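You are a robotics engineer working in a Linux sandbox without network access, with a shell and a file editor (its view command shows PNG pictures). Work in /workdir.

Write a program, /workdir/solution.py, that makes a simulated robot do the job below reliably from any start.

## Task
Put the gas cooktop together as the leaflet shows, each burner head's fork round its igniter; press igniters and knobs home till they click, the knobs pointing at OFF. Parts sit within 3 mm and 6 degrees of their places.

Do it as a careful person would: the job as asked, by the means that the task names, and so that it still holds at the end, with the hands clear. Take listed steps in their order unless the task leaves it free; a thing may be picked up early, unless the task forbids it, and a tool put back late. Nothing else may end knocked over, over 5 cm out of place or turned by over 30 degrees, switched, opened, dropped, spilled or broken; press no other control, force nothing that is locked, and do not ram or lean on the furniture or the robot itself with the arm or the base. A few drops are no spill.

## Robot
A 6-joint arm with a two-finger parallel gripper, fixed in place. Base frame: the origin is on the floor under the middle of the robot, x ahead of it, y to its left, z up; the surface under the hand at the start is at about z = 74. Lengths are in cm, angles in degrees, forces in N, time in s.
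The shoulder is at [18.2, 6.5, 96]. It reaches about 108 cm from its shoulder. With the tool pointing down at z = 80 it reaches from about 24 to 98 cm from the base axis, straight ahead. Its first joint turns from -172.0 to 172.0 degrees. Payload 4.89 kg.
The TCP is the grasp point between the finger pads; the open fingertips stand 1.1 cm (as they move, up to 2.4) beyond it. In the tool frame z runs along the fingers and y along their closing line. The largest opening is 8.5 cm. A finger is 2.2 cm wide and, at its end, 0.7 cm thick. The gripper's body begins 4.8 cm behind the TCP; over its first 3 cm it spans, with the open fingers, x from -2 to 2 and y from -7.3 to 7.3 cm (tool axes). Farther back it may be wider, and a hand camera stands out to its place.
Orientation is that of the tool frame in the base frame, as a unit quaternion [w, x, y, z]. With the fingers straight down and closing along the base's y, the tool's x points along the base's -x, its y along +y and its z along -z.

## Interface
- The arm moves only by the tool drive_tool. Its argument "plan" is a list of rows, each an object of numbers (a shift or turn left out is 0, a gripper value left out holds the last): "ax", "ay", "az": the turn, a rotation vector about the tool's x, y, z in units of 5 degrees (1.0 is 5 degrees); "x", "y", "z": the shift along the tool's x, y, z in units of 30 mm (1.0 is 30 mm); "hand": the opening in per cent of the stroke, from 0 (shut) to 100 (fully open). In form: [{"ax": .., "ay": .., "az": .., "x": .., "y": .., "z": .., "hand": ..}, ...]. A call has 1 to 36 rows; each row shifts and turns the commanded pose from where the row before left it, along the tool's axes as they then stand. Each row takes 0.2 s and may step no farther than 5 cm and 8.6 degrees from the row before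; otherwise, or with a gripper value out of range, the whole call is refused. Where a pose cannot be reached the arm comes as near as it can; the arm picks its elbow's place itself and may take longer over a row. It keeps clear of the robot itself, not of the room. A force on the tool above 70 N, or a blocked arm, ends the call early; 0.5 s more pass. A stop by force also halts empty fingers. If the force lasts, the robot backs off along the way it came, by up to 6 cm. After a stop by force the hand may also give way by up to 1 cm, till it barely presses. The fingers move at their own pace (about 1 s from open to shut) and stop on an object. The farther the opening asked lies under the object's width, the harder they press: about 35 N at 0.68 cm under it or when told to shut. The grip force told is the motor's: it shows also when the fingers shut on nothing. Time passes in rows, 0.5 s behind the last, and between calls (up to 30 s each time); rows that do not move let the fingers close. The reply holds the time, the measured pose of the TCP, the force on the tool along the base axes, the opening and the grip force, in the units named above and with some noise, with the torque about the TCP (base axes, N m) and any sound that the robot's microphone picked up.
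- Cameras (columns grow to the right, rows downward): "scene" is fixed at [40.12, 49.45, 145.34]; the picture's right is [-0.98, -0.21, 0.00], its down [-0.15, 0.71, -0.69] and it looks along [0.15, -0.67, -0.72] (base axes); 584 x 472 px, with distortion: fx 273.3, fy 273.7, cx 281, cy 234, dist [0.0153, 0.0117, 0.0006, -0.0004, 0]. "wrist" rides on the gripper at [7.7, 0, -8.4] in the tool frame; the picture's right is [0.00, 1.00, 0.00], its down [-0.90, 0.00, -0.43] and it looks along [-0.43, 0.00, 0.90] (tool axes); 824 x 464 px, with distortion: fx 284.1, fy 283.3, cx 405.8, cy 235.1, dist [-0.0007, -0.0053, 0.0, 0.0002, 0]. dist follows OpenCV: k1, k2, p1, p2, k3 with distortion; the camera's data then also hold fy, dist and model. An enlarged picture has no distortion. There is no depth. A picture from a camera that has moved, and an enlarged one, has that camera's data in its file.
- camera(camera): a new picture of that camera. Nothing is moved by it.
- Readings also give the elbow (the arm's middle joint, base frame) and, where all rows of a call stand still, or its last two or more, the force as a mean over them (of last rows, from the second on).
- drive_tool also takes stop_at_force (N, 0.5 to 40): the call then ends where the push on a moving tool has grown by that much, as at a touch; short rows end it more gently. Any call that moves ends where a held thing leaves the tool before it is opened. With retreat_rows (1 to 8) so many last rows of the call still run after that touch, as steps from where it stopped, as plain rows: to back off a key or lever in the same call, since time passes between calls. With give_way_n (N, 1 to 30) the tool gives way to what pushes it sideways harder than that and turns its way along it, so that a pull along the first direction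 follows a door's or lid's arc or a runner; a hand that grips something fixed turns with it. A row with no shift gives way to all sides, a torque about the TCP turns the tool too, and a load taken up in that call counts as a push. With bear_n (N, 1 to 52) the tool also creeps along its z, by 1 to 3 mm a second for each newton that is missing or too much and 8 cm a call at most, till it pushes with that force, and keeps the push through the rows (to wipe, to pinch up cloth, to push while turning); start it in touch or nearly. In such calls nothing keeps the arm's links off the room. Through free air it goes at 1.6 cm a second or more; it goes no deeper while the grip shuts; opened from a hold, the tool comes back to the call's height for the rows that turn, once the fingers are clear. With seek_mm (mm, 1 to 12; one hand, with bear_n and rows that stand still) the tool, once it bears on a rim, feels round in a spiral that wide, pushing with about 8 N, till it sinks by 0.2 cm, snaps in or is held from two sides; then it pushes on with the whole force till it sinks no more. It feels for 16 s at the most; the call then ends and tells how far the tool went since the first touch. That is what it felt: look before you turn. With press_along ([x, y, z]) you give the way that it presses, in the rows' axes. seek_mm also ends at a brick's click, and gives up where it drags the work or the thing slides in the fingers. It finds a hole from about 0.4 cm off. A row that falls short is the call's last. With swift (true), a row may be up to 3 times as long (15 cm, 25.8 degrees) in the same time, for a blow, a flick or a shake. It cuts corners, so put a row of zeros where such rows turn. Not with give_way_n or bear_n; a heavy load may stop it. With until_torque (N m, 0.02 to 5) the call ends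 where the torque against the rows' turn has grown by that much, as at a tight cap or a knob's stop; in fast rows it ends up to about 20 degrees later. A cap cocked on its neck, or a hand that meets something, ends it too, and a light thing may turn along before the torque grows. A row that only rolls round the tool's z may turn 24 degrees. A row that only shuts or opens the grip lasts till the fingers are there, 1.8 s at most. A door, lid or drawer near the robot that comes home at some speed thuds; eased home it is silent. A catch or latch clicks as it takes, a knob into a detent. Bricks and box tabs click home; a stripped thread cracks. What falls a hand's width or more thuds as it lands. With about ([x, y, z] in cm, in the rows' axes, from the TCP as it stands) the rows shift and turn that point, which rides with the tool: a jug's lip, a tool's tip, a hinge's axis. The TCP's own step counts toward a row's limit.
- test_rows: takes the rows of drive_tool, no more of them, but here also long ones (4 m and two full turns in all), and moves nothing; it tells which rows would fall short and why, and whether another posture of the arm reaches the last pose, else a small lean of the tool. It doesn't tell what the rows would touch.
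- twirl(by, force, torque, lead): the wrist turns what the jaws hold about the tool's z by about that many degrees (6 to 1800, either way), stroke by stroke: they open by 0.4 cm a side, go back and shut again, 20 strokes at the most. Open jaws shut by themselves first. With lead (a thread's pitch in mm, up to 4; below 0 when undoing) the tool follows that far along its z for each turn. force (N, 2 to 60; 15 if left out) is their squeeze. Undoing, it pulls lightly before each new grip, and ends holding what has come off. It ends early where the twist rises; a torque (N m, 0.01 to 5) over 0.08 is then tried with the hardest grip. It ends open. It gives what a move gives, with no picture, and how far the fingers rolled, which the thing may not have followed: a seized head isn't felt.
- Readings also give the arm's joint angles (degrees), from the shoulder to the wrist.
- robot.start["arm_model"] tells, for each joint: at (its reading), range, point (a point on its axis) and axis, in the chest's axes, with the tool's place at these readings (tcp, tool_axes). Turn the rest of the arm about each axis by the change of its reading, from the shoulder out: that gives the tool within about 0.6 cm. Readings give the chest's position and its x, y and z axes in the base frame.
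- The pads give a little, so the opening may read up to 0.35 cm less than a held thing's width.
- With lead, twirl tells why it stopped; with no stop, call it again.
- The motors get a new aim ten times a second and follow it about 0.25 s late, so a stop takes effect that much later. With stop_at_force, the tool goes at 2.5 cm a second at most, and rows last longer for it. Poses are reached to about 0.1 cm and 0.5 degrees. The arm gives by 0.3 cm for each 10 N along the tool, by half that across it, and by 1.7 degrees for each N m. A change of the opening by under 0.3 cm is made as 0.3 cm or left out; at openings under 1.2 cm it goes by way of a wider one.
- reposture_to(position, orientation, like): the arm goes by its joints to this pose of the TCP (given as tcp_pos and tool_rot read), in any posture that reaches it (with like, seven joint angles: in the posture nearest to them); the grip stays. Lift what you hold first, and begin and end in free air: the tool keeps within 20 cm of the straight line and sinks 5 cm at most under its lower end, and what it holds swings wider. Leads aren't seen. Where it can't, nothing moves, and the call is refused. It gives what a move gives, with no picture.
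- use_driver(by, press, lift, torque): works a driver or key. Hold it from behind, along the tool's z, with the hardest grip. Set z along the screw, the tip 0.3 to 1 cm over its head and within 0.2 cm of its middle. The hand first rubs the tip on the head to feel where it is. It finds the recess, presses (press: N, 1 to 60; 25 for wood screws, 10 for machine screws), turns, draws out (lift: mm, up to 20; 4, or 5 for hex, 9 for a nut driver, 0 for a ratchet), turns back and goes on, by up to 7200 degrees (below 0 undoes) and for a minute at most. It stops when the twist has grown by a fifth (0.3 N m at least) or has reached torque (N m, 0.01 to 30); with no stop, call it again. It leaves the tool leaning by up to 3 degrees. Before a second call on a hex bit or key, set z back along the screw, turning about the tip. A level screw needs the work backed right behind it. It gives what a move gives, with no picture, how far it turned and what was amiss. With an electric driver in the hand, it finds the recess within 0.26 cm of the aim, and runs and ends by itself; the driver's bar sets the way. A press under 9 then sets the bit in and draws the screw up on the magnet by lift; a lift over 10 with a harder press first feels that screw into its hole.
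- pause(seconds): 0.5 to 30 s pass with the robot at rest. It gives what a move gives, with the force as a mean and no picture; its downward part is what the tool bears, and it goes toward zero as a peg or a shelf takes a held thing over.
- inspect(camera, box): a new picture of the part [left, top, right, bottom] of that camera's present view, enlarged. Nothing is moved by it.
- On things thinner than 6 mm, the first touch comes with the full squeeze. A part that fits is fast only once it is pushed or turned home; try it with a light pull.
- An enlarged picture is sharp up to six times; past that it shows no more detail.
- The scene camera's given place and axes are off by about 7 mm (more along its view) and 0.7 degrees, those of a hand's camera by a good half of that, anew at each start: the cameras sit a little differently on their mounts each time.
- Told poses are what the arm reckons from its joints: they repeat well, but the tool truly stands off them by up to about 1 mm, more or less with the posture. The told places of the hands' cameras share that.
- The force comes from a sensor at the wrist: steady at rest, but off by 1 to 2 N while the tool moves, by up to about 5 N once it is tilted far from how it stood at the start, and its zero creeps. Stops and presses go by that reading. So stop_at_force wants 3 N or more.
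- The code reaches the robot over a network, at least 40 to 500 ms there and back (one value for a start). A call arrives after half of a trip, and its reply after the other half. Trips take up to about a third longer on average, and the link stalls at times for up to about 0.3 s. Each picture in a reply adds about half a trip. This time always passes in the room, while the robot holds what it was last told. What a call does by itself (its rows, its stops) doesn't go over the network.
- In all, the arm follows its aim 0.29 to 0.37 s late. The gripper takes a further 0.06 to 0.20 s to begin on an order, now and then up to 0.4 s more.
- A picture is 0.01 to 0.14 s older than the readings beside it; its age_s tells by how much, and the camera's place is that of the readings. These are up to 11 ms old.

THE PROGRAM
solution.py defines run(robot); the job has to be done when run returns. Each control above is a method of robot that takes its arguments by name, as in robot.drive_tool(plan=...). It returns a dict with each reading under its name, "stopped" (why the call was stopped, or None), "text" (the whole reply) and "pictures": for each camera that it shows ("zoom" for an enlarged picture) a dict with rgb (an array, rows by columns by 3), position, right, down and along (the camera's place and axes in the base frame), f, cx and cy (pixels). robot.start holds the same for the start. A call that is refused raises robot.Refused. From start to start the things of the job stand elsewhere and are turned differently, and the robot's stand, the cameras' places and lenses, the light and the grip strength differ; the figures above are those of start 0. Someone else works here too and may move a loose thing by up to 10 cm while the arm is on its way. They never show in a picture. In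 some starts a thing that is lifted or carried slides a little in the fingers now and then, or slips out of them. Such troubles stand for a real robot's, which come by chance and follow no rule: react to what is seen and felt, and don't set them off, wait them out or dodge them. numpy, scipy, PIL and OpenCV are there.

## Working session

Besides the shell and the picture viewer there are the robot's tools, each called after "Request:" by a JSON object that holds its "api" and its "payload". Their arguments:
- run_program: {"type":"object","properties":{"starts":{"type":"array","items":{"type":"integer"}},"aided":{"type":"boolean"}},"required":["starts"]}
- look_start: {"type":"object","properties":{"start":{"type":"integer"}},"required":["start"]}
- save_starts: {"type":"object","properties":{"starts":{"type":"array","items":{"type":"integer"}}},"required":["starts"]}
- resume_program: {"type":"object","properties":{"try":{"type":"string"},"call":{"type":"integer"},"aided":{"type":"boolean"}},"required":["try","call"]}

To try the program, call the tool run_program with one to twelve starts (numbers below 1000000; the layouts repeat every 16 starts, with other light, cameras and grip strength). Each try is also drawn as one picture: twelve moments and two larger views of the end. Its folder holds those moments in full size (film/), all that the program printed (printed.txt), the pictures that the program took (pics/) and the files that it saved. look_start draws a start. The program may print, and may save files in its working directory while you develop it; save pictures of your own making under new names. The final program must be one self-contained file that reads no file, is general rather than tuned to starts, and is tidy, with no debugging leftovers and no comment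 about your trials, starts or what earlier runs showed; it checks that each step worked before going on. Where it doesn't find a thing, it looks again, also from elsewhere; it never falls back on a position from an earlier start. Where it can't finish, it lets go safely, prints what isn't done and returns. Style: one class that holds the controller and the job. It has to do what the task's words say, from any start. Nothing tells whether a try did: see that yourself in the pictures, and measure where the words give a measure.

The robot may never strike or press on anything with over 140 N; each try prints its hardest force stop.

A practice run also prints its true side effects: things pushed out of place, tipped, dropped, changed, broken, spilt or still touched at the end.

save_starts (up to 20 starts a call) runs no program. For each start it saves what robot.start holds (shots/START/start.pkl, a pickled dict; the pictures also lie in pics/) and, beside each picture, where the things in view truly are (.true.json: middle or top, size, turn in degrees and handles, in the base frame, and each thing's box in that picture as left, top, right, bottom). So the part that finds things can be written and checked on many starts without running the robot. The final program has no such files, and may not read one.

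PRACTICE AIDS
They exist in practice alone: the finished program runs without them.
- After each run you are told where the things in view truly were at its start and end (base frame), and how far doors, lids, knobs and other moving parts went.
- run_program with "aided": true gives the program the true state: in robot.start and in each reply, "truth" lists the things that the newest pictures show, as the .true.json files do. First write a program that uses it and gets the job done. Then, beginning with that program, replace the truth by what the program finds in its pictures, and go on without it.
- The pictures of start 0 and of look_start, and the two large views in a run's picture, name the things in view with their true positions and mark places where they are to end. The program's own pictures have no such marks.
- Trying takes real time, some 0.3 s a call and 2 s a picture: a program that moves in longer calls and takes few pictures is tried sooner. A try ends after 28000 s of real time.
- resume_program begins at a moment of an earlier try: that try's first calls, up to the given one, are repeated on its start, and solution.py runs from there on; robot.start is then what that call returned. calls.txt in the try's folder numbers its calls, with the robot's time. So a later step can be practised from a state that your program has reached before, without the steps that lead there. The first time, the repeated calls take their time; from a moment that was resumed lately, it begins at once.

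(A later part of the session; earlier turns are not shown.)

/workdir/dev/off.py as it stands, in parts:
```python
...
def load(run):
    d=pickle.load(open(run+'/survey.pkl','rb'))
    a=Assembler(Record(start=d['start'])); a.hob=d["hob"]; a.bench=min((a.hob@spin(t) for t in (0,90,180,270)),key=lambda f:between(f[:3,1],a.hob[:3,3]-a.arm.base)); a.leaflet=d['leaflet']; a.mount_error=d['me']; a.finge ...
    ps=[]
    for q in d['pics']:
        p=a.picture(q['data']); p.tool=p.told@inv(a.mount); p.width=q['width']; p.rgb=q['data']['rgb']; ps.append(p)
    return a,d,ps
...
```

Request:
{"api": "run_program", "payload": {"starts": [208,225,242,259,276,293,310,327,344,361,378,395]}}

```text
start 208: the program ran to its end; ended at 603 s after 356 calls; force stops 0; side effects: none; picture: runs/041_start208/film.png
truly, at the start (base frame, cm): two-burner cooktop body middle [65.8, -28.5, 77.6], turned -135.0 degrees; large drip ring middle [82.5, 16.3, 74.6], turned -15.0 degrees; large burner head middle [83.6, -6.7, 75.0], turned 146.0 degrees; large flame cap middle [68.0, 9.8, 74.7], turned -135.0 degrees; pan support middle [96.0, -0.4, 76.7], turned 44.0 degrees; chrome bezel middle [71.9, 0.1, 74.4], turned 148.0 degrees; small drip ring middle [21.6, -38.8, 74.6], turned 72.0 degrees; small burner head middle [58.1, -52.7, 75.0], turned 33.0 degrees; small flame cap middle [52.2, -47.5, 74.7], turned -17.0 degrees; pan support middle [36.6, -54.1, 76.7], turned 87.0 degrees; chrome bezel middle [39.4, -34.5, 74.4], turned 5.0 degrees; gas knob middle [65.6, -3.8, 75.5], turned 21.0 degrees; white igniter middle [56.9, -13.1, 74.6], turned -63.0 degrees; gas knob middle [46.9, -22.9, 75.5], turned -40.0 degrees; white igniter middle [53.7,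 -15.2, 74.6], turned 155.0 degrees; igniter holder middle [50.7, -9.6, 74.8], turned -135.0 degrees
truly, at the end (base frame, cm): two-burner cooktop body middle [65.8, -28.5, 77.6], turned -135.0 degrees; large drip ring middle [74.2, -25.3, 79.6], turned -45.0 degrees; large burner head middle [74.3, -26.0, 81.0], turned -90.0 degrees; large flame cap middle [74.3, -25.3, 82.1], turned 180.0 degrees; pan support middle [74.3, -25.3, 81.7], turned 45.0 degrees; chrome bezel middle [65.7, -16.9, 79.4], turned 134.0 degrees; small drip ring middle [62.7, -37.0, 79.6], turned 116.0 degrees; small burner head middle [62.7, -37.6, 81.0], turned -89.0 degrees; small flame cap middle [62.7, -37.0, 82.1], turned 78.0 degrees; pan support middle [62.7, -36.9, 81.7], turned 135.0 degrees; chrome bezel middle [54.2, -28.5, 79.4], turned -9.0 degrees; gas knob middle [65.7, -16.8, 81.4], turned -134.0 degrees; white igniter middle [74.2, -29.0, 81.4], turned -92.0 degrees; gas knob middle [54.2, -28.5, 81.4], turned -135.0 degrees; white igniter middle [62.7, -40.2, 81.4], turned -111.0 degrees; gas cooktop leaflet middle [91.5, -45.0, 87.3], turned -117.0 degrees
truly, parts that move: red mailer right inner wall turns from 90 (shut) to 0 (open) degrees: 0 at the start, 0 to 0 on the way, 0 at the end; red mailer right front ear turns from 90 (shut) to 0 (open) degrees: -0 at the start, -0 to -0 on the way, -0 at the end

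start 225: the program ran to its end; ended at 590 s after 327 calls; force stops 0; side effects: none; picture: runs/041_start225/film.png
truly, at the start (base frame, cm): two-burner cooktop body middle [71.1, -33.1, 77.6], turned -132.0 degrees; large drip ring middle [90.1, 11.0, 74.6], turned 66.0 degrees; large burner head middle [97.0, -24.5, 75.0], turned 19.0 degrees; large flame cap middle [86.1, -11.4, 74.7], turned -160.0 degrees; pan support middle [110.8, -10.3, 76.7], turned -112.0 degrees; chrome bezel middle [67.7, -2.5, 74.4], turned 143.0 degrees; small drip ring middle [32.0, -49.4, 74.6], turned -115.0 degrees; small burner head middle [57.1, -55.0, 75.0], turned 24.0 degrees; small flame cap middle [47.3, -44.9, 74.7], turned -108.0 degrees; pan support middle [43.3, -67.0, 76.7], turned -78.0 degrees; chrome bezel middle [64.3, -66.1, 74.4], turned -32.0 degrees; gas knob middle [75.2, -4.9, 75.5], turned -109.0 degrees; gas knob middle [44.9, -28.9, 75.5], turned 139.0 degrees; white igniter middle [56.1, -24.0, 74.6], turned -2.0 degrees; igniter holder middle [57.8, -16.6, 74.8], turned -135.0 degrees
truly, at the end (base frame, cm): two-burner cooktop body middle [71.1, -33.1, 77.6], turned -132.0 degrees; large drip ring middle [79.5, -29.5, 79.6], turned 39.0 degrees; large burner head middle [79.4, -30.2, 81.0], turned -87.0 degrees; large flame cap middle [79.4, -29.4, 82.1], turned 173.0 degrees; pan support middle [79.5, -29.6, 81.7], turned -132.0 degrees; chrome bezel middle [70.5, -21.4, 79.4], turned 131.0 degrees; small drip ring middle [68.3, -41.6, 79.6], turned -83.0 degrees; small burner head middle [68.4, -42.3, 81.0], turned -87.0 degrees; small flame cap middle [68.4, -41.6, 82.1], turned -60.0 degrees; pan support middle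 [68.4, -41.7, 81.7], turned -42.0 degrees; chrome bezel middle [59.5, -33.5, 79.4], turned -15.0 degrees; gas knob middle [70.5, -21.4, 81.4], turned -133.0 degrees; white igniter middle [68.5, -44.9, 81.4], turned -132.0 degrees; gas knob middle [59.5, -33.5, 81.4], turned -132.0 degrees; white igniter middle [79.6, -33.2, 81.4], turned -103.0 degrees; gas cooktop leaflet middle [97.4, -47.4, 87.3], turned -132.0 degrees
truly, parts that move: red mailer right inner wall turns from 90 (shut) to 0 (open) degrees: 0 at the start, 0 to 0 on the way, 0 at the end

start 242: the program ran to its end; ended at 563 s after 329 calls; force stops 0; side effects: none; picture: runs/041_start242/film.png
truly, at the start (base frame, cm): two-burner cooktop body middle [70.0, -35.9, 77.6], turned -135.0 degrees; large drip ring middle [85.9, -1.3, 74.6], turned -33.0 degrees; large burner head middle [102.5, -27.4, 75.0], turned -7.0 degrees; large flame cap middle [91.4, -22.6, 74.7], turned 142.0 degrees; pan support middle [109.5, -13.8, 76.7], turned 133.0 degrees; chrome bezel middle [81.6, -15.8, 74.4], turned -131.0 degrees; small drip ring middle [31.5, -56.6, 74.6], turned 118.0 degrees; small burner head middle [61.6, -61.3, 75.0], turned 117.0 degrees; small flame cap middle [52.1, -51.0, 74.7], turned -49.0 degrees; pan support middle [54.1, -74.4, 76.7], turned -148.0 degrees; chrome bezel middle [44.3, -36.3, 74.4], turned 175.0 degrees; gas knob middle [72.4, -7.6, 75.5], turned -68.0 degrees; white igniter middle [49.3, -31.2, 74.6], turned 141.0 degrees; gas knob middle [42.8, -49.8, 75.5], turned 36.0 degrees; white igniter middle [51.8, -24.0, 74.6], turned -100.0 degrees; igniter holder middle [57.8, -23.7, 74.8], turned -135.0 degrees
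truly, at the end (base frame, cm): two-burner cooktop body middle [70.0, -35.9, 77.6], turned -135.0 degrees; large drip ring middle [78.5, -32.8, 79.6], turned -63.0 degrees; large burner head middle [78.4, -33.4, 81.0], turned -90.0 degrees; large flame cap middle [78.4, -32.8, 82.1], turned 82.0 degrees; pan support middle [78.4, -32.8, 81.7], turned 135.0 degrees; chrome bezel middle [69.9, -24.2, 79.4], turned 168.0 degrees; small drip ring middle [66.9, -44.3, 79.6], turned 148.0 degrees; small burner head middle [66.8, -45.1, 81.0], turned -90.0 degrees; small flame cap middle [66.8, -44.3, 82.1], turned 11.0 degrees; pan support middle [66.9, -44.4, 81.7], turned -135.0 degrees; chrome bezel middle [58.3, -35.8, 79.4], turned -170.0 degrees; gas knob middle [69.9, -24.3, 81.4], turned -135.0 degrees; white igniter middle [66.8, -47.6, 81.4], turned -148.0 degrees; gas knob middle [58.3, -35.9, 81.4], turned -135.0 degrees; white igniter middle [78.4, -36.5, 81.4], turned -149.0 degrees; igniter holder middle [57.8, -23.7, 74.8], turned -135.0 degrees

start 259: the program ran to its end; ended at 698 s after 346 calls; force stops 0; side effects: none; picture: runs/041_start259/film.png
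truly, at the start (base frame, cm): two-burner cooktop body middle [69.9, -31.4, 77.6], turned -134.0 degrees; large drip ring middle [96.6, 14.5, 74.6], turned -166.0 degrees; large burner head middle [88.8, -15.3, 75.0], turned -148.0 degrees; large flame cap middle [81.0, 7.1, 74.7], turned 144.0 degrees; pan support middle [101.8, -7.8, 76.7], turned -50.0 degrees; chrome bezel middle [66.7, -6.7, 74.4], turned -157.0 degrees; small drip ring middle [23.1, -47.7, 74.6], turned -102.0 degrees; small burner head middle [47.0, -40.6, 75.0], turned 109.0 degrees; small flame cap middle [41.7, -51.7, 74.7], turned -76.0 degrees; pan support middle [52.2, -64.5, 76.7], turned 24.0 degrees; chrome bezel middle [41.7, -30.1, 74.4], turned -116.0 degrees; gas knob middle [82.4, -7.4, 75.5], turned -119.0 degrees; white igniter middle [60.2, -16.1, 74.6], turned 163.0 degrees; gas knob middle [32.4, -39.1, 75.5], turned 54.0 degrees; white igniter middle [52.6, -20.4, 74.6], turned -27.0 degrees; igniter holder middle [54.2, -13.1, 74.8], turned -135.0 degrees
truly, at the end (base frame, cm): two-burner cooktop body middle [69.9, -31.4, 77.6], turned -134.0 degrees; large drip ring middle [78.1, -28.0, 79.6], turned 166.0 degrees; large burner head middle [78.2, -28.7, 81.0], turned -89.0 degrees; large flame cap middle [78.2, -28.1, 82.1], turned 100.0 degrees; pan support middle [78.2, -28.0, 81.7], turned -44.0 degrees; chrome bezel middle [69.6, -19.7, 79.4], turned -170.0 degrees; small drip ring middle [66.8, -39.9, 79.6], turned -54.0 degrees; small burner head middle [66.9, -40.6, 81.0], turned -88.0 degrees; small flame cap middle [66.9, -39.9, 82.1], turned -45.0 degrees; pan support middle [66.9, -39.9, 81.7], turned 46.0 degrees; chrome bezel middle [58.2, -31.6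, 79.4], turned -100.0 degrees; gas knob middle [69.5, -19.7, 81.4], turned -134.0 degrees; white igniter middle [78.3, -31.8, 81.4], turned 162.0 degrees; gas knob middle [58.2, -31.6, 81.4], turned -134.0 degrees; white igniter middle [66.9, -43.1, 81.4], turned -107.0 degrees; gas cooktop leaflet middle [94.9, -45.4, 87.3], turned -140.0 degrees

start 276: the program ran to its end; ended at 629 s after 377 calls; force stops 0; side effects: none; picture: runs/041_start276/film.png
truly, at the start (base frame, cm): two-burner cooktop body middle [81.0, -38.4, 77.6], turned 52.0 degrees; large drip ring middle [100.4, 7.9, 74.6], turned -179.0 degrees; large burner head middle [100.1, -23.1, 75.0], turned 154.0 degrees; large flame cap middle [93.4, -16.5, 74.7], turned 122.0 degrees; pan support middle [112.4, -9.4, 76.7], turned -55.0 degrees; chrome bezel middle [88.1, -4.0, 74.4], turned 51.0 degrees; small drip ring middle [44.5, -47.4, 74.6], turned 146.0 degrees; small burner head middle [57.9, -52.3, 75.0], turned -36.0 degrees; small flame cap middle [76.3, -68.3, 74.7], turned 17.0 degrees; pan support middle [53.8, -75.9, 76.7], turned -38.0 degrees; chrome bezel middle [52.7, -35.1, 74.4], turned -104.0 degrees; gas knob middle [79.7, -6.6, 75.5], turned 73.0 degrees; gas knob middle [59.4, -29.1, 75.5], turned 104.0 degrees; white igniter middle [67.4, -27.3, 74.6], turned 96.0 degrees
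truly, at the end (base frame, cm): two-burner cooktop body middle [81.0, -38.3, 77.6], turned 52.0 degrees; large drip ring middle [73.0, -42.6, 79.6], turned -172.0 degrees; large burner head middle [72.9, -41.8, 81.0], turned 97.0 degrees; large flame cap middle [72.9, -42.5, 82.1], turned 69.0 degrees; pan support middle [83.1, -29.5, 81.7], turned -128.0 degrees; chrome bezel middle [92.5, -37.0, 79.4], turned 42.0 degrees; small drip ring middle [83.2, -29.6, 79.6], turned -179.0 degrees; small burner head middle [83.1, -28.9, 81.0], turned 97.0 degrees; small flame cap middle [83.1, -29.6, 82.1], turned 39.0 degrees; pan support middle [73.1, -42.5, 81.7], turned -38.0 degrees; chrome bezel middle [82.4, -50.0, 79.4], turned -97.0 degrees; gas knob middle [92.6, -37.0, 81.4], turned 51.0 degrees; white igniter middle [82.7, -26.4, 81.4], turned 125.0 degrees; gas knob middle [82.5, -49.9, 81.4], turned 51.0 degrees; white igniter middle [72.6, -38.8, 81.4], turned 143.0 degrees; igniter holder middle [68.4, -20.2, 74.8], turned -135.0 degrees
truly, parts that move: red mailer right inner wall turns from 90 (shut) to 0 (open) degrees: 0 at the start, 0 to 0 on the way, 0 at the end

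start 293: the program ran to its end; ended at 653 s after 376 calls; force stops 0; side effects: none; picture: runs/041_start293/film.png
truly, at the start (base frame, cm): two-burner cooktop body middle [66.5, -25.3, 77.6], turned -135.0 degrees; large drip ring middle [83.8, 5.7, 74.6], turned 130.0 degrees; large burner head middle [91.1, -16.2, 75.0], turned 148.0 degrees; large flame cap middle [63.8, -1.9, 74.7], turned -26.0 degrees; pan support middle [106.9, -8.4, 76.7], turned -2.0 degrees; chrome bezel middle [80.7, -8.5, 74.4], turned 76.0 degrees; small drip ring middle [30.5, -54.1, 74.6], turned -25.0 degrees; small burner head middle [48.4, -44.8, 75.0], turned -64.0 degrees; small flame cap middle [71.4, -45.8, 74.7], turned -79.0 degrees; pan support middle [48.5, -64.4, 76.7], turned -49.0 degrees; chrome bezel middle [39.0, -41.4, 74.4], turned 127.0 degrees; gas knob middle [74.9, -1.6, 75.5], turned 120.0 degrees; white igniter middle [54.6, -6.5, 74.6], turned -40.0 degrees; gas knob middle [36.1, -31.7, 75.5], turned -66.0 degrees; white igniter middle [50.3, -9.6, 74.6], turned -159.0 degrees; igniter holder middle [54.2, -13.1, 74.8], turned -135.0 degrees
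truly, at the end (base frame, cm): two-burner cooktop body middle [66.5, -25.3, 77.6], turned -135.0 degrees; large drip ring middle [74.9, -22.2, 79.6], turned 100.0 degrees; large burner head middle [74.9, -22.8, 81.0], turned -90.0 degrees; large flame cap middle [74.9, -22.2, 82.1], turned -41.0 degrees; pan support middle [74.9, -22.2, 81.7], turned -45.0 degrees; chrome bezel middle [66.4, -13.7, 79.4], turned -157.0 degrees; small drip ring middle [63.2, -33.8, 79.6], turned 14.0 degrees; small burner head middle [63.2, -34.5, 81.0], turned -90.0 degrees; small flame cap middle [63.2, -33.8, 82.1], turned -73.0 degrees; pan support middle [63.3, -33.8, 81.7], turned -45.0 degrees; chrome bezel middle [54.7, -25.3, 79.4], turned 142.0 degrees; gas knob middle [66.4, -13.7, 81.4], turned -135.0 degrees; white igniter middle [74.9, -25.9, 81.4], turned -78.0 degrees; gas knob middle [54.8, -25.3, 81.4], turned -135.0 degrees; white igniter middle [63.3, -37.0, 81.4], turned -133.0 degrees; igniter holder middle [54.2, -13.1, 74.8], turned -135.0 degrees

start 310: the program ran to its end; ended at 657 s after 375 calls; force stops 0; side effects: none; picture: runs/041_start310/film.png
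truly, at the start (base frame, cm): two-burner cooktop body middle [68.6, -15.0, 77.6], turned -137.0 degrees; large drip ring middle [89.2, 24.1, 74.6], turned -10.0 degrees; large burner head middle [93.7, 1.0, 75.0], turned 20.0 degrees; large flame cap middle [83.7, 4.4, 74.7], turned -125.0 degrees; pan support middle [107.9, 12.9, 76.7], turned -100.0 degrees; chrome bezel middle [75.6, 13.1, 74.4], turned 11.0 degrees; small drip ring middle [29.3, -33.5, 74.6], turned -150.0 degrees; small burner head middle [55.3, -37.0, 75.0], turned -70.0 degrees; small flame cap middle [44.5, -31.4, 74.7], turned 117.0 degrees; pan support middle [47.5, -56.8, 76.7], turned 108.0 degrees; chrome bezel middle [39.4, -21.2, 74.4], turned -159.0 degrees; gas knob middle [66.3, 10.0, 75.5], turned -127.0 degrees; white igniter middle [61.5, 4.2, 74.6], turned 42.0 degrees; gas knob middle [46.4, -11.2, 75.5], turned 174.0 degrees; white igniter middle [50.7, -2.5, 74.6], turned 21.0 degrees; poaching cup middle [29.9, -74.6, 76.3], turned -75.0 degrees
truly, at the end (base frame, cm): two-burner cooktop body middle [68.6, -15.0, 77.6], turned -137.0 degrees; large drip ring middle [77.2, -12.1, 79.6], turned -42.0 degrees; large burner head middle [77.1, -12.8, 81.0], turned -92.0 degrees; large flame cap middle [77.1, -12.1, 82.1], turned 173.0 degrees; pan support middle [77.3, -12.1, 81.7], turned -137.0 degrees; chrome bezel middle [69.0, -3.4, 79.4], turned -22.0 degrees; small drip ring middle [65.2, -23.3, 79.6], turned -121.0 degrees; small burner head middle [65.1, -24.0, 81.0], turned -92.0 degrees; small flame cap middle [65.1, -23.3, 82.1], turned 130.0 degrees; pan support middle [65.2, -23.2, 81.7], turned 133.0 degrees; chrome bezel middle [57.0, -14.4, 79.4],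 turned -146.0 degrees; gas knob middle [69.0, -3.3, 81.4], turned -137.0 degrees; white igniter middle [77.0, -15.9, 81.4], turned -76.0 degrees; gas knob middle [57.0, -14.5, 81.4], turned -137.0 degrees; white igniter middle [65.0, -26.5, 81.4], turned -62.0 degrees; gas cooktop leaflet middle [90.1, -35.6, 87.3], turned -124.0 degrees
truly, parts that move: red mailer right inner wall turns from 90 (shut) to 0 (open) degrees: 0 at the start, 0 to 0 on the way, 0 at the end; red mailer right wall top turns from 90 (shut) to 0 (open) degrees: 0 at the start, 0 to 0 on the way, 0 at the end

start 327: the program ran to its end; ended at 664 s after 362 calls; force stops 0; side effects: none; picture: runs/041_start327/film.png
truly, at the start (base frame, cm): two-burner cooktop body middle [70.0, -21.8, 77.6], turned -135.0 degrees; large drip ring middle [96.1, 17.9, 74.6], turned 8.0 degrees; large burner head middle [98.4, -14.1, 75.0], turned -165.0 degrees; large flame cap middle [92.2, -7.2, 74.7], turned 134.0 degrees; pan support middle [107.9, 0.7, 76.7], turned 145.0 degrees; chrome bezel middle [81.5, 0.4, 74.4], turned -102.0 degrees; small drip ring middle [33.6, -33.6, 74.6], turned -25.0 degrees; small burner head middle [57.7, -41.0, 75.0], turned 129.0 degrees; small flame cap middle [69.3, -60.7, 74.7], turned -20.0 degrees; pan support middle [46.3, -52.1, 76.7], turned -138.0 degrees; chrome bezel middle [51.4, -34.1, 74.4], turned 145.0 degrees; gas knob middle [74.3, 4.2, 75.5], turned -77.0 degrees; white igniter middle [54.7, -8.5, 74.6], turned 6.0 degrees; gas knob middle [45.5, -20.0, 75.5], turned 74.0 degrees; white igniter middle [51.2, -16.4, 74.6], turned -78.0 degrees; igniter holder middle [57.8, -9.6, 74.8], turned -135.0 degrees
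truly, at the end (base frame, cm): two-burner cooktop body middle [70.0, -21.8, 77.6], turned -135.0 degrees; large drip ring middle [78.4, -18.6, 79.6], turned -22.0 degrees; large burner head middle [78.4, -19.3, 81.0], turned -90.0 degrees; large flame cap middle [78.5, -18.7, 82.1], turned 104.0 degrees; pan support middle [78.4, -18.7, 81.7], turned 135.0 degrees; chrome bezel middle [69.9, -10.1, 79.4], turned -132.0 degrees; small drip ring middle [66.8, -30.1, 79.6], turned 6.0 degrees; small burner head middle [66.8, -30.9, 81.0], turned -90.0 degrees; small flame cap middle [66.8, -30.3, 82.1], turned 55.0 degrees; pan support middle [66.8, -30.3, 81.7], turned -135.0 degrees; chrome bezel middle [58.3, -21.7, 79.4], turned -110.0 degrees; gas knob middle [69.9, -10.1, 81.4], turned -135.0 degrees; white igniter middle [66.8, -33.5, 81.4], turned -1.0 degrees; gas knob middle [58.3, -21.7, 81.4], turned -135.0 degrees; white igniter middle [78.4, -22.4, 81.4], turned -150.0 degrees; igniter holder middle [57.8, -9.6, 74.8], turned -135.0 degrees
truly, parts that move: red mailer right inner wall turns from 90 (shut) to 0 (open) degrees: 0 at the start, 0 to 0 on the way, 0 at the end; red mailer right wall top turns from 90 (shut) to 0 (open) degrees: 0 at the start, 0 to 0 on the way, 0 at the end

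start 344: the program ran to its end; ended at 610 s after 346 calls; force stops 0; side effects: none; picture: runs/041_start344/film.png
truly, at the start (base frame, cm): two-burner cooktop body middle [73.5, -18.3, 77.6], turned -135.0 degrees; large drip ring middle [94.2, 17.4, 74.6], turned 1.0 degrees; large burner head middle [93.2, -4.2, 75.0], turned 167.0 degrees; large flame cap middle [70.1, 3.3, 74.7], turned 158.0 degrees; pan support middle [109.6, -0.3, 76.7], turned 141.0 degrees; chrome bezel middle [84.9, 2.8, 74.4], turned -133.0 degrees; small drip ring middle [38.6, -41.2, 74.6], turned -57.0 degrees; small burner head middle [60.3, -36.0, 75.0], turned -57.0 degrees; small flame cap middle [48.3, -18.5, 74.7], turned 82.0 degrees; pan support middle [54.2, -53.2, 76.7], turned 85.0 degrees; chrome bezel middle [53.9, -30.8, 74.4], turned -119.0 degrees; gas knob middle [77.8, 8.6, 75.5], turned -107.0 degrees; white igniter middle [61.5, 0.4, 74.6], turned -98.0 degrees; gas knob middle [40.3, -26.9, 75.5], turned 96.0 degrees; white igniter middle [52.4, -12.8, 74.6], turned -165.0 degrees; igniter holder middle [58.3, -9.1, 74.8], turned -133.0 degrees
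truly, at the end (base frame, cm): two-burner cooktop body middle [73.5, -18.3, 77.6], turned -135.0 degrees; large drip ring middle [82.0, -15.1, 79.6], turned -30.0 degrees; large burner head middle [81.9, -15.8, 81.0], turned -90.0 degrees; large flame cap middle [81.9, -15.1, 82.1], turned 143.0 degrees; pan support middle [82.0, -15.2, 81.7], turned 135.0 degrees; chrome bezel middle [73.5, -6.6, 79.4], turned -179.0 degrees; small drip ring middle [70.4, -26.7, 79.6], turned -26.0 degrees; small burner head middle [70.3, -27.4, 81.0], turned -90.0 degrees; small flame cap middle [70.4, -26.6, 82.1], turned 82.0 degrees; pan support middle [70.4, -26.7, 81.7], turned 135.0 degrees; chrome bezel middle [61.9, -18.3, 79.4], turned -29.0 degrees; gas knob middle [73.5, -6.6, 81.4], turned -135.0 degrees; white igniter middle [82.0, -18.8, 81.4], turned -145.0 degrees; gas knob middle [61.9, -18.2, 81.4], turned -134.0 degrees; white igniter middle [70.4, -29.9, 81.4], turned -119.0 degrees; gas cooktop leaflet middle [94.8, -37.2, 87.3], turned -131.0 degrees

start 361: the program ran to its end; ended at 580 s after 340 calls; force stops 0; side effects: none; picture: runs/041_start361/film.png
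truly, at the start (base frame, cm): two-burner cooktop body middle [70.0, -28.8, 77.6], turned -135.0 degrees; large drip ring middle [96.5, 5.8, 74.6], turned -102.0 degrees; large burner head middle [76.0, 4.1, 75.0], turned -79.0 degrees; large flame cap middle [82.2, -7.4, 74.7], turned -107.0 degrees; pan support middle [111.6, -15.1, 76.7], turned -100.0 degrees; chrome bezel middle [93.9, -31.9, 74.4], turned 106.0 degrees; small drip ring middle [40.7, -58.3, 74.6], turned 128.0 degrees; small burner head middle [61.3, -55.9, 75.0], turned -71.0 degrees; small flame cap middle [52.5, -44.4, 74.7], turned 93.0 degrees; pan support middle [54.6, -69.7, 76.7], turned 126.0 degrees; chrome bezel middle [32.7, -44.7, 74.4], turned -159.0 degrees; gas knob middle [66.0, -8.9, 75.5], turned -112.0 degrees; white igniter middle [52.7, -14.9, 74.6], turned -150.0 degrees; gas knob middle [39.3, -35.3, 75.5], turned 61.0 degrees
truly, at the end (base frame, cm): two-burner cooktop body middle [70.0, -28.9, 77.6], turned -135.0 degrees; large drip ring middle [78.4, -25.7, 79.6], turned -132.0 degrees; large burner head middle [78.4, -26.4, 81.0], turned -90.0 degrees; large flame cap middle [78.4, -25.8, 82.1], turned -167.0 degrees; pan support middle [78.4, -25.6, 81.7], turned -135.0 degrees; chrome bezel middle [69.9, -17.2, 79.4], turned 121.0 degrees; small drip ring middle [66.8, -37.3, 79.6], turned 158.0 degrees; small burner head middle [66.8, -38.0, 81.0], turned -90.0 degrees; small flame cap middle [66.8, -37.3, 82.1], turned 153.0 degrees; pan support middle [66.8, -37.2, 81.7], turned 135.0 degrees; chrome bezel middle [58.3, -28.8, 79.4], turned -129.0 degrees; gas knob middle [69.9, -17.2, 81.4], turned -135.0 degrees; white igniter middle [78.4, -29.4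, 81.4], turned -152.0 degrees; gas knob middle [58.3, -28.8, 81.4], turned -136.0 degrees; white igniter middle [66.8, -40.5, 81.4], turned -119.0 degrees; igniter holder middle [57.8, -16.6, 74.8], turned -135.0 degrees
truly, parts that move: red mailer right inner wall turns from 90 (shut) to 0 (open) degrees: 0 at the start, 0 to 0 on the way, 0 at the end

start 378: the program ran to its end; ended at 600 s after 323 calls; force stops 0; side effects: none; picture: runs/041_start378/film.png
truly, at the start (base frame, cm): two-burner cooktop body middle [68.1, -18.9, 77.6], turned -136.0 degrees; large drip ring middle [83.0, 17.8, 74.6], turned -126.0 degrees; large burner head middle [98.2, -5.7, 75.0], turned 37.0 degrees; large flame cap middle [86.2, 2.8, 74.7], turned 30.0 degrees; pan support middle [109.3, 7.8, 76.7], turned -85.0 degrees; chrome bezel middle [65.7, 5.0, 74.4], turned 20.0 degrees; small drip ring middle [37.8, -43.1, 74.6], turned -34.0 degrees; small burner head middle [59.2, -42.0, 75.0], turned -10.0 degrees; small flame cap middle [47.3, -34.5, 74.7], turned 24.0 degrees; pan support middle [52.9, -58.4, 76.7], turned 141.0 degrees; chrome bezel middle [28.6, -33.6, 74.4], turned -91.0 degrees; gas knob middle [73.2, 9.4, 75.5], turned -162.0 degrees; white igniter middle [59.0, 2.5, 74.6], turned 127.0 degrees; gas knob middle [35.1, -26.5, 75.5], turned 154.0 degrees; white igniter middle [42.7, -14.6, 74.6], turned 114.0 degrees; igniter holder middle [54.2, -6.0, 74.8], turned -135.0 degrees
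truly, at the end (base frame, cm): two-burner cooktop body middle [68.0, -18.9, 77.6], turned -136.0 degrees; large drip ring middle [76.5, -15.9, 79.6], turned -141.0 degrees; large burner head middle [76.5, -16.6, 81.0], turned -91.0 degrees; large flame cap middle [76.4, -15.8, 82.1], turned -1.0 degrees; pan support middle [76.6, -15.9, 81.7], turned -136.0 degrees; chrome bezel middle [68.1, -7.3, 79.4], turned 20.0 degrees; small drip ring middle [64.8, -27.3, 79.6], turned -4.0 degrees; small burner head middle [64.7, -28.0, 81.0], turned -91.0 degrees; small flame cap middle [64.8, -27.3, 82.1], turned 39.0 degrees; pan support middle [64.7, -27.3, 81.7], turned 135.0 degrees; chrome bezel middle [56.4, -18.7, 79.4], turned -47.0 degrees; gas knob middle [68.1, -7.2, 81.4], turned -136.0 degrees; white igniter middle [76.4, -19.6, 81.4], turned -105.0 degrees; gas knob middle [56.4, -18.6, 81.4], turned -136.0 degrees; white igniter middle [64.7, -30.5, 81.4], turned -135.0 degrees; igniter holder middle [54.2, -6.0, 74.8], turned -135.0 degrees

start 395: the program ran to its end; ended at 631 s after 343 calls; force stops 0; side effects: none; picture: runs/041_start395/film.png
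truly, at the start (base frame, cm): two-burner cooktop body middle [69.7, -36.1, 77.6], turned -131.0 degrees; large drip ring middle [82.4, 4.2, 74.6], turned 42.0 degrees; large burner head middle [91.0, -23.5, 75.0], turned 19.0 degrees; large flame cap middle [64.1, -11.4, 74.7], turned -116.0 degrees; pan support middle [105.9, -15.2, 76.7], turned 25.0 degrees; chrome bezel middle [86.3, -10.6, 74.4], turned -118.0 degrees; small drip ring middle [28.3, -58.8, 74.6], turned 161.0 degrees; small burner head middle [61.6, -61.7, 75.0], turned 67.0 degrees; small flame cap middle [41.7, -36.7, 74.7], turned -54.0 degrees; pan support middle [49.6, -71.1, 76.7], turned 111.0 degrees; chrome bezel middle [52.1, -52.3, 74.4], turned -27.0 degrees; gas knob middle [72.9, -2.4, 75.5], turned -78.0 degrees; white igniter middle [53.6, -25.9, 74.6], turned -13.0 degrees; gas knob middle [47.9, -46.2, 75.5], turned -14.0 degrees; white igniter middle [49.0, -31.9, 74.6], turned -3.0 degrees; igniter holder middle [54.2, -20.2, 74.8], turned -135.0 degrees
truly, at the end (base frame, cm): two-burner cooktop body middle [69.7, -36.1, 77.6], turned -131.0 degrees; large drip ring middle [77.9, -32.3, 79.6], turned 15.0 degrees; large burner head middle [77.8, -33.1, 81.0], turned -86.0 degrees; large flame cap middle [77.7, -32.4, 82.1], turned -127.0 degrees; pan support middle [77.9, -32.4, 81.7], turned -41.0 degrees; chrome bezel middle [68.7, -24.5, 79.4], turned -130.0 degrees; small drip ring middle [67.2, -44.9, 79.6], turned -179.0 degrees; small burner head middle [67.1, -45.5, 81.0], turned -86.0 degrees; small flame cap middle [67.1, -44.7, 82.1], turned -34.0 degrees; pan support middle [67.1, -44.8, 81.7], turned 139.0 degrees; chrome bezel middle [58.0, -37.0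, 79.4], turned 37.0 degrees; gas knob middle [68.7, -24.5, 81.4], turned -131.0 degrees; white igniter middle [67.4, -48.0, 81.4], turned 140.0 degrees; gas knob middle [58.0, -36.9, 81.4], turned -131.0 degrees; white igniter middle [78.1, -36.1, 81.4], turned -141.0 degrees; gas cooktop leaflet middle [88.5, -61.4, 87.3], turned -146.0 degrees
```

```bash
cd /workdir; md5sum solution.py; ls runs/041_start208; for d in runs/041_*; do echo "$d: [$(cat $d/printed.txt | head -3)] $(grep -ci 'left the tool' $d/calls.txt) $(grep -ci 'thud' $d/calls.txt)"; done; head -20 runs/041_start208/calls.txt | cut -c1-200
```

```text
3e78ed2987b0261eb90aa885783bd1a8  solution.py
calls.txt
film
film.png
pics
printed.txt
solution.py
runs/041_start208: [] 0 0
runs/041_start225: [] 0 0
runs/041_start242: [] 0 0
runs/041_start259: [] 0 0
runs/041_start276: [] 0 0
runs/041_start293: [] 0 0
runs/041_start310: [] 0 0
runs/041_start327: [] 0 0
runs/041_start344: [] 0 0
runs/041_start361: [] 0 0
runs/041_start378: [] 0 0
runs/041_start395: [] 0 0
1 1.6 s drive_tool
2 3.4 s drive_tool
3 3.5 s camera
4 7.2 s drive_tool
5 7.3 s camera
6 10.1 s drive_tool
7 10.2 s inspect
8 13.2 s drive_tool
9 13.3 s inspect
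10 16.4 s drive_tool
11 16.4 s inspect
12 19.7 s drive_tool
13 19.8 s inspect
14 22.6 s drive_tool
15 22.7 s inspect
16 24.8 s inspect
17 29.2 s drive_tool
18 29.2 s inspect
19 35.4 s inspect
20 35.6 s inspect
```

View /workdir/runs/041_start276/film.png

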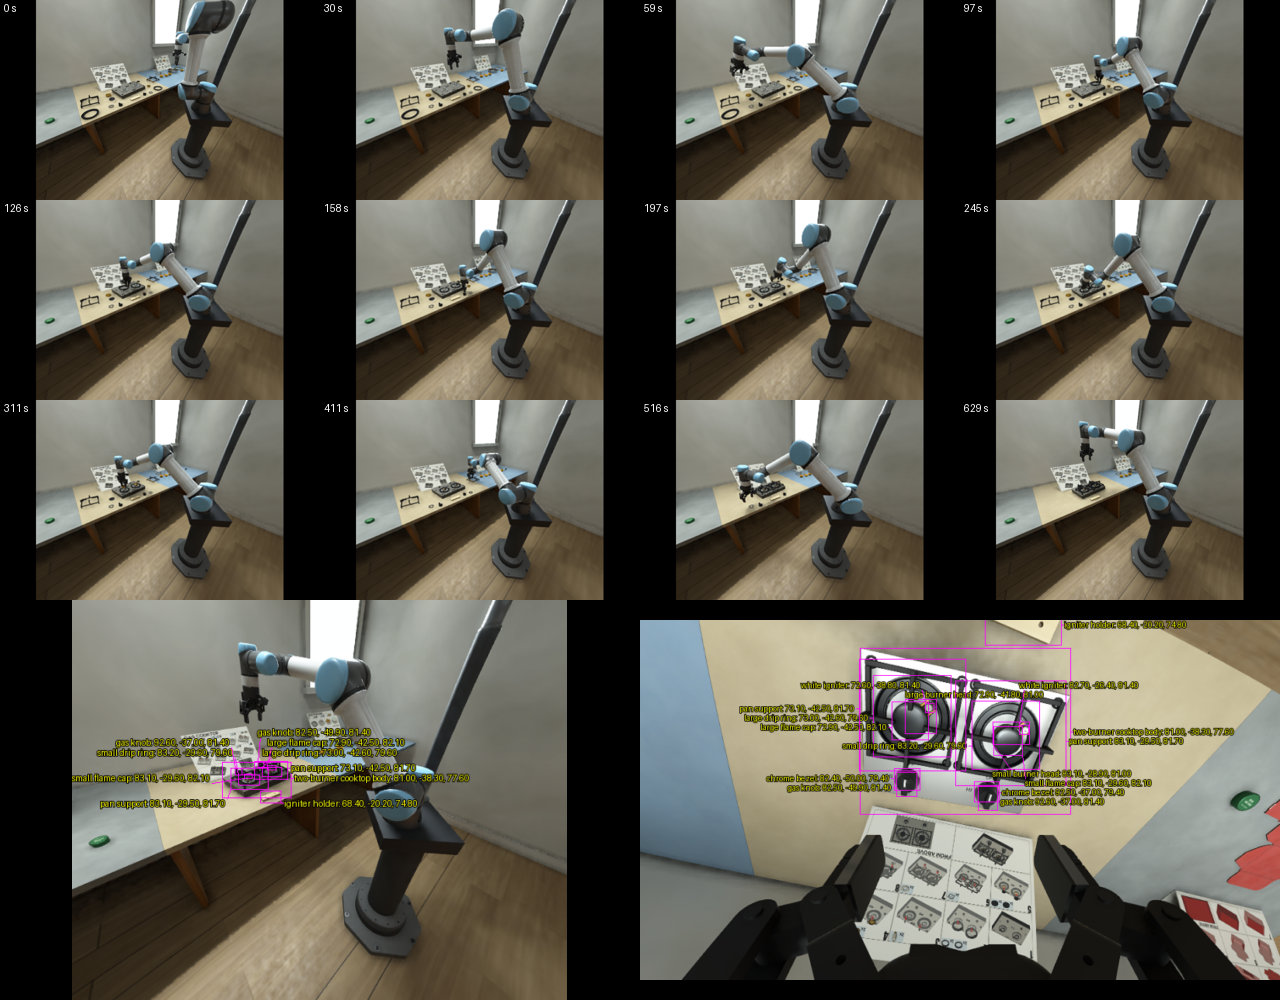

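```bash
cd /workdir; sed -n 20,222p src/a_geom.py | grep -n "SEATS\|BURNERS" ; grep -n -A22 "^BURNERS" src/a_geom.py; grep -n -B2 -A22 "^SEATS\|^def seats" src/a_geom.py | head -60; ls runs/041_start208/pics | head -8; cat runs/041_start208/pics/$(ls runs/041_start208/pics | grep json | sed -n 6p)
```

```text
100:    for burner in BURNERS:
155:BURNERS = [Record(size=size, centre=np.array([x, 3.55]), disc=disc, crown=crown,
199:SEATS = [Record(name=name.format(burner.size), size=burner.size, entry=entry - height, clicks=clicks,
201:         for name, where, height, turn, entry, clicks in STEPS for burner in BURNERS]
174:BURNERS = [Record(size=size, centre=np.array([x, 3.55]), disc=disc, crown=crown,
175-                  socket=np.array([x, 3.55]) + (crown + 0.85) / np.sqrt(2),
176-                  valve=np.array([x, -8.45]))
177-           for size, x, disc, crown in (("large", -8.2, 4.6, 2.9), ("small", 8.2, 4.1, 2.4))]
178-HOB = hob_shape()
179-LEAFLET = [box((-21, 0, 0), (21, 0.2, 30))]
180-LEAFLET_LEAN = pose(turn=(-28, 0, 0))
181-
182-
183-def kind(shape, colour, radius, height, period, count=1, rest=np.eye(4)):
184-    """period: the turn after which it looks the same (0: any); rest: how it lies on a flat top."""
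185-    return Record(shape=shape, colour=colour, radius=radius, height=height, period=period,
186-                  count=count, rest=rest)
187-
188-
189-KINDS = {
190-    "large drip ring": kind(ring_shape(6.5), "black", 6.5, 1.16, 0),
191-    "small drip ring": kind(ring_shape(6.0), "black", 6.0, 1.16, 0),
192-    "large burner head": kind(head_shape(2.89), "brass", 2.9, 2.06, 360),
193-    "small burner head": kind(head_shape(2.39), "brass", 2.4, 2.06, 360),
194-    "large flame cap": kind(cap_shape(2.89), "black", 2.9, 1.4, 0),
195-    "small flame cap": kind(cap_shape(2.39), "black", 2.4, 1.4, 0),
196-    "igniter": kind([lathe([(0, -0.9), (0.2, -0.9), (0.295, -0.8), (0.295, 0), (0.595, 0),
216-         ("bezel", "valve", 0.0, 0, 1.2, False),
217-         ("knob", "valve", 0.85, 0, 2.3, True)]
218:SEATS = [Record(name=name.format(burner.size), size=burner.size, entry=entry - height, clicks=clicks,
219-                place=pose((*getattr(burner, where), height), (0, 0, turn)))
220-         for name, where, height, turn, entry, clicks in STEPS for burner in BURNERS]
221-
222-# ---------------------------------------------------------------- rays and edges
223-
224-
225-def cast(shape, eye, rays):
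226-    """The distance along each ray from the eye to the shape (infinite for a miss)."""
227-    nearest = np.full(len(rays), np.inf)
228-    with np.errstate(all="ignore"):
229-        for sort, a, b in shape:
230-            if sort == "lathe":
231-                o = eye - a
232-                dd, od, oo = (rays[:, :2] ** 2).sum(1), rays[:, :2] @ o[:2], o[:2] @ o[:2]
233-                near = np.flatnonzero(oo - od ** 2 / dd <= b[:, 0].max() ** 2)
234-                dd, od, dz, hit = dd[near], od[near], rays[near, 2], nearest[near]
235-                for (r0, z0), (r1, z1) in zip(b[:-1], b[1:]):
236-                    if z0 == z1:
237-                        t = (z0 - o[2]) / dz
238-                        rr = oo + 2 * t * od + t * t * dd
239-                        on = (t > 0) & ((rr - r0 * r0) * (rr - r1 * r1) <= 0)
240-                        hit = np.where(on, np.minimum(hit, t), hit)
000_scene.json
000_scene.png
000_wrist.json
000_wrist.png
003_wrist.json
003_wrist.png
006_wrist.json
006_wrist.png
{"position": [66.13, -21.36, 110.39], "right": [1.0, -0.0047, -0.0035], "down": [-0.003, -0.9256, 0.3784], "along": [-0.005, -0.3783, -0.9256], "f": 380.9, "cx": 398.3, "cy": 322.8, "age_s": 0.035}
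```

```bash
cd /workdir; cat > dev/meas.py <<'Q'
import numpy as np
from scipy.optimize import minimize
# hob; per burner (large, small): ring, cap, support, bezel, knob, igniter
D={
208:[(65.8,-28.5,-135),[(74.2,-25.3),(74.3,-25.3),(74.3,-25.3),(65.7,-16.9),(65.7,-16.8),(74.2,-29.0)],[(62.7,-37.0),(62.7,-37.0),(62.7,-36.9),(54.2,-28.5),(54.2,-28.5),(62.7,-40.2)]],
225:[(71.1,-33.1,-132),[(79.5,-29.5),(79.4,-29.4),(79.5,-29.6),(70.5,-21.4),(70.5,-21.4),(79.6,-33.2)],[(68.3,-41.6),(68.4,-41.6),(68.4,-41.7),(59.5,-33.5),(59.5,-33.5),(68.5,-44.9)]],
242:[(70.0,-35.9,-135),[(78.5,-32.8),(78.4,-32.8),(78.4,-32.8),(69.9,-24.2),(69.9,-24.3),(78.4,-36.5)],[(66.9,-44.3),(66.8,-44.3),(66.9,-44.4),(58.3,-35.8),(58.3,-35.9),(66.8,-47.6)]],
259:[(69.9,-31.4,-134),[(78.1,-28.0),(78.2,-28.1),(78.2,-28.0),(69.6,-19.7),(69.5,-19.7),(78.3,-31.8)],[(66.8,-39.9),(66.9,-39.9),(66.9,-39.9),(58.2,-31.6),(58.2,-31.6),(66.9,-43.1)]],
276:[(81.0,-38.3,52),[(73.0,-42.6),(72.9,-42.5),(73.1,-42.5),(82.4,-50.0),(82.5,-49.9),(72.6,-38.8)],[(83.2,-29.6),(83.1,-29.6),(83.1,-29.5),(92.5,-37.0),(92.6,-37.0),(82.7,-26.4)]],
293:[(66.5,-25.3,-135),[(74.9,-22.2),(74.9,-22.2),(74.9,-22.2),(66.4,-13.7),(66.4,-13.7),(74.9,-25.9)],[(63.2,-33.8),(63.2,-33.8),(63.3,-33.8),(54.7,-25.3),(54.8,-25.3),(63.3,-37.0)]],
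310:[(68.6,-15.0,-137),[(77.2,-12.1),(77.1,-12.1),(77.3,-12.1),(69.0,-3.4),(69.0,-3.3),(77.0,-15.9)],[(65.2,-23.3),(65.1,-23.3),(65.2,-23.2),(57.0,-14.4),(57.0,-14.5),(65.0,-26.5)]],
327:[(70.0,-21.8,-135),[(78.4,-18.6),(78.5,-18.7),(78.4,-18.7),(69.9,-10.1),(69.9,-10.1),(78.4,-22.4)],[(66.8,-30.1),(66.8,-30.3),(66.8,-30.3),(58.3,-21.7),(58.3,-21.7),(66.8,-33.5)]],
344:[(73.5,-18.3,-135),[(82.0,-15.1),(81.9,-15.1),(82.0,-15.2),(73.5,-6.6),(73.5,-6.6),(82.0,-18.8)],[(70.4,-26.7),(70.4,-26.6),(70.4,-26.7),(61.9,-18.3),(61.9,-18.2),(70.4,-29.9)]],
361:[(70.0,-28.9,-135),[(78.4,-25.7),(78.4,-25.8),(78.4,-25.6),(69.9,-17.2),(69.9,-17.2),(78.4,-29.4)],[(66.8,-37.3),(66.8,-37.3),(66.8,-37.2),(58.3,-28.8),(58.3,-28.8),(66.8,-40.5)]],
378:[(68.0,-18.9,-136),[(76.5,-15.9),(76.4,-15.8),(76.6,-15.9),(68.1,-7.3),(68.1,-7.2),(76.4,-19.6)],[(64.8,-27.3),(64.8,-27.3),(64.7,-27.3),(56.4,-18.7),(56.4,-18.6),(64.7,-30.5)]],
395:[(69.7,-36.1,-131),[(77.9,-32.3),(77.7,-32.4),(77.9,-32.4),(68.7,-24.5),(68.7,-24.5),(78.1,-36.1)],[(67.2,-44.9),(67.1,-44.7),(67.1,-44.8),(58.0,-37.0),(58.0,-36.9),(67.4,-48.0)]],
}
def nominal(x,crown):
    c=np.array([x,3.55]); v=np.array([x,-8.45]); return [c,c,c,v,v,c+(crown+.85)/2**.5]
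N=np.array(nominal(-8.2,2.9)+nominal(8.2,2.4))
names='ring cap support bezel knob igniter'.split()*2
for s,(h,a,b) in D.items():
    P=np.array(a+b); fixed=[4,5,10,11]
    def res(p):
        t=np.radians(p[2]); R=np.array([[np.cos(t),-np.sin(t)],[np.sin(t),np.cos(t)]]); return N@R.T+p[:2]-P
    p=minimize(lambda p:(res(p)[fixed]**2).sum()+((p[:2]-h[:2])**2).sum(),h).x
    e=np.linalg.norm(res(p),axis=1)*10
    print(s,'yaw %.1f'%p[2],'worst %.1f mm'%e.max(),names[e.argmax()])
Q
python3 dev/meas.py
python3 - <<'Q'
import json,glob,os,numpy as np
from PIL import Image
for d in sorted(glob.glob('/workdir/runs/041_*')):
    rows=[]
    for j in sorted(glob.glob(d+'/pics/*.json')):
        c=json.load(open(j)); n=os.path.basename(j)[:-5]
        if 'scene' not in n and c['f']<520: rows.append(n.split('_')[0]+('w' if 'wrist' in n else 'z')+':%d'%c['f'])
    print(os.path.basename(d),' '.join(rows))
Q
```

```text
208 yaw -134.7 worst 1.2 mm cap
225 yaw -132.3 worst 1.9 mm support
242 yaw -134.9 worst 1.5 mm ring
259 yaw -133.7 worst 1.0 mm cap
276 yaw 52.1 worst 1.7 mm cap
293 yaw -134.9 worst 1.1 mm ring
310 yaw -137.2 worst 1.7 mm support
327 yaw -135.0 worst 1.6 mm cap
344 yaw -134.9 worst 1.6 mm support
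361 yaw -134.9 worst 1.6 mm cap
378 yaw -135.8 worst 1.7 mm support
395 yaw -130.7 worst 1.9 mm ring
041_start208 000w:284 003w:284 006w:284 008z:482 011z:380 013z:394 016z:461 018z:388 022z:475 034z:472 040z:513 043z:475 049z:474 063z:450 064z:458 084z:461 085z:502 104z:403 173z:461 184z:466 203z:472 222z:436 244z:461 255z:445 273z:513 274z:380 292z:509 293z:378 310z:430 328z:436 346z:483 369z:485
041_start225 000w:284 003w:284 006w:284 008z:488 011z:380 013z:413 016z:455 018z:383 022z:464 033z:466 039z:509 044z:466 050z:482 064z:429 065z:433 085z:441 086z:477 105z:412 151z:448 175z:457 186z:455 205z:421 223z:421 234z:482 243z:389 250z:472 260z:495 261z:359 278z:409 296z:421 314z:469 338z:468
041_start242 000w:284 003w:284 006w:284 008z:488 011z:378 013z:411 016z:457 018z:386 022z:465 034z:468 040z:505 045z:466 049z:480 064z:437 065z:441 085z:439 086z:482 170z:457 189z:445 208z:417 226z:418 237z:456 246z:400 253z:463 263z:494 264z:359 281z:412 299z:420 317z:463 341z:467
041_start259 000w:284 003w:284 006w:284 008z:484 011z:378 013z:400 016z:457 018z:386 022z:477 035z:479 046z:479 051z:486 065z:469 066z:475 086z:473 087z:517 150z:416 173z:479 192z:474 211z:444 229z:449 248z:505 249z:388 267z:392 284z:438 302z:449 320z:498 350z:458 361z:494
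041_start276 000w:284 004w:284 006w:284 009z:512 011z:378 014z:451 016z:381 020z:466 031z:484 044z:466 048z:507 061z:439 062z:444 082z:449 083z:481 188z:462 207z:448 225z:427 249z:505 260z:450 282z:479 293z:500 294z:361 304z:411 311z:498 312z:386 319z:418 329z:431 347z:412 367z:484 390z:492
041_start293 000w:284 003w:284 006w:284 008z:478 011z:383 013z:388 016z:459 018z:389 022z:463 032z:461 039z:505 044z:459 049z:461 064z:402 065z:402 089z:453 125z:407 126z:442 145z:393 167z:473 190z:418 209z:420 228z:388 250z:453 261z:395 272z:479 279z:492 280z:345 288z:488 290z:513 297z:468 298z:330 306z:515 320z:459 330z:387 348z:386 366z:441 390z:438
041_start310 000w:284 004w:284 006w:284 009z:466 011z:390 014z:375 016z:446 019z:402 023z:465 033z:482 040z:507 045z:466 049z:464 064z:424 065z:420 085z:423 086z:460 202z:434 220z:440 239z:403 257z:405 268z:493 275z:494 276z:365 286z:491 288z:518 296z:478 297z:351 314z:407 332z:407 350z:453 378z:456 389z:457
041_start327 000w:284 003w:284 006w:284 008z:475 011z:384 013z:384 016z:457 018z:392 022z:484 032z:473 039z:511 045z:468 051z:469 065z:448 066z:457 086z:454 087z:498 210z:454 229z:462 248z:430 266z:436 276z:491 284z:501 285z:389 292z:495 302z:501 303z:377 320z:428 338z:426 356z:474 377z:475
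041_start344 000w:284 003w:284 006w:284 008z:469 011z:388 013z:377 016z:450 018z:397 022z:473 035z:478 042z:501 045z:470 049z:470 063z:437 064z:431 084z:426 085z:465 173z:444 192z:445 211z:415 229z:420 240z:476 249z:385 256z:463 266z:491 267z:358 284z:418 303z:414 321z:467 358z:465
041_start361 000w:284 004w:284 006w:284 009z:480 011z:381 014z:393 016z:463 019z:385 023z:472 034z:466 039z:507 045z:466 050z:464 065z:436 066z:445 086z:436 087z:482 171z:445 190z:444 209z:421 227z:422 238z:423 245z:402 261z:489 262z:360 280z:489 281z:358 298z:406 316z:413 334z:465 355z:461
041_start378 000w:284 003w:284 006w:284 008z:471 011z:384 013z:381 016z:452 018z:394 019z:518 022z:468 031z:464 038z:507 043z:463 049z:464 064z:397 065z:389 084z:391 086z:425 105z:443 131z:432 158z:401 177z:414 196z:389 214z:386 225z:436 233z:485 234z:368 242z:429 244z:494 251z:456 252z:325 262z:504 272z:381 290z:381 308z:430 333z:431
041_start395 000w:284 003w:284 006w:284 008z:518 011z:378 013z:450 016z:449 018z:382 022z:464 035z:468 040z:511 045z:464 050z:484 064z:436 065z:426 090z:459 103z:420 104z:464 163z:403 186z:443 205z:447 224z:414 242z:414 253z:505 260z:509 261z:359 269z:503 271z:511 278z:493 279z:346 297z:397 315z:408 333z:468 356z:461
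```

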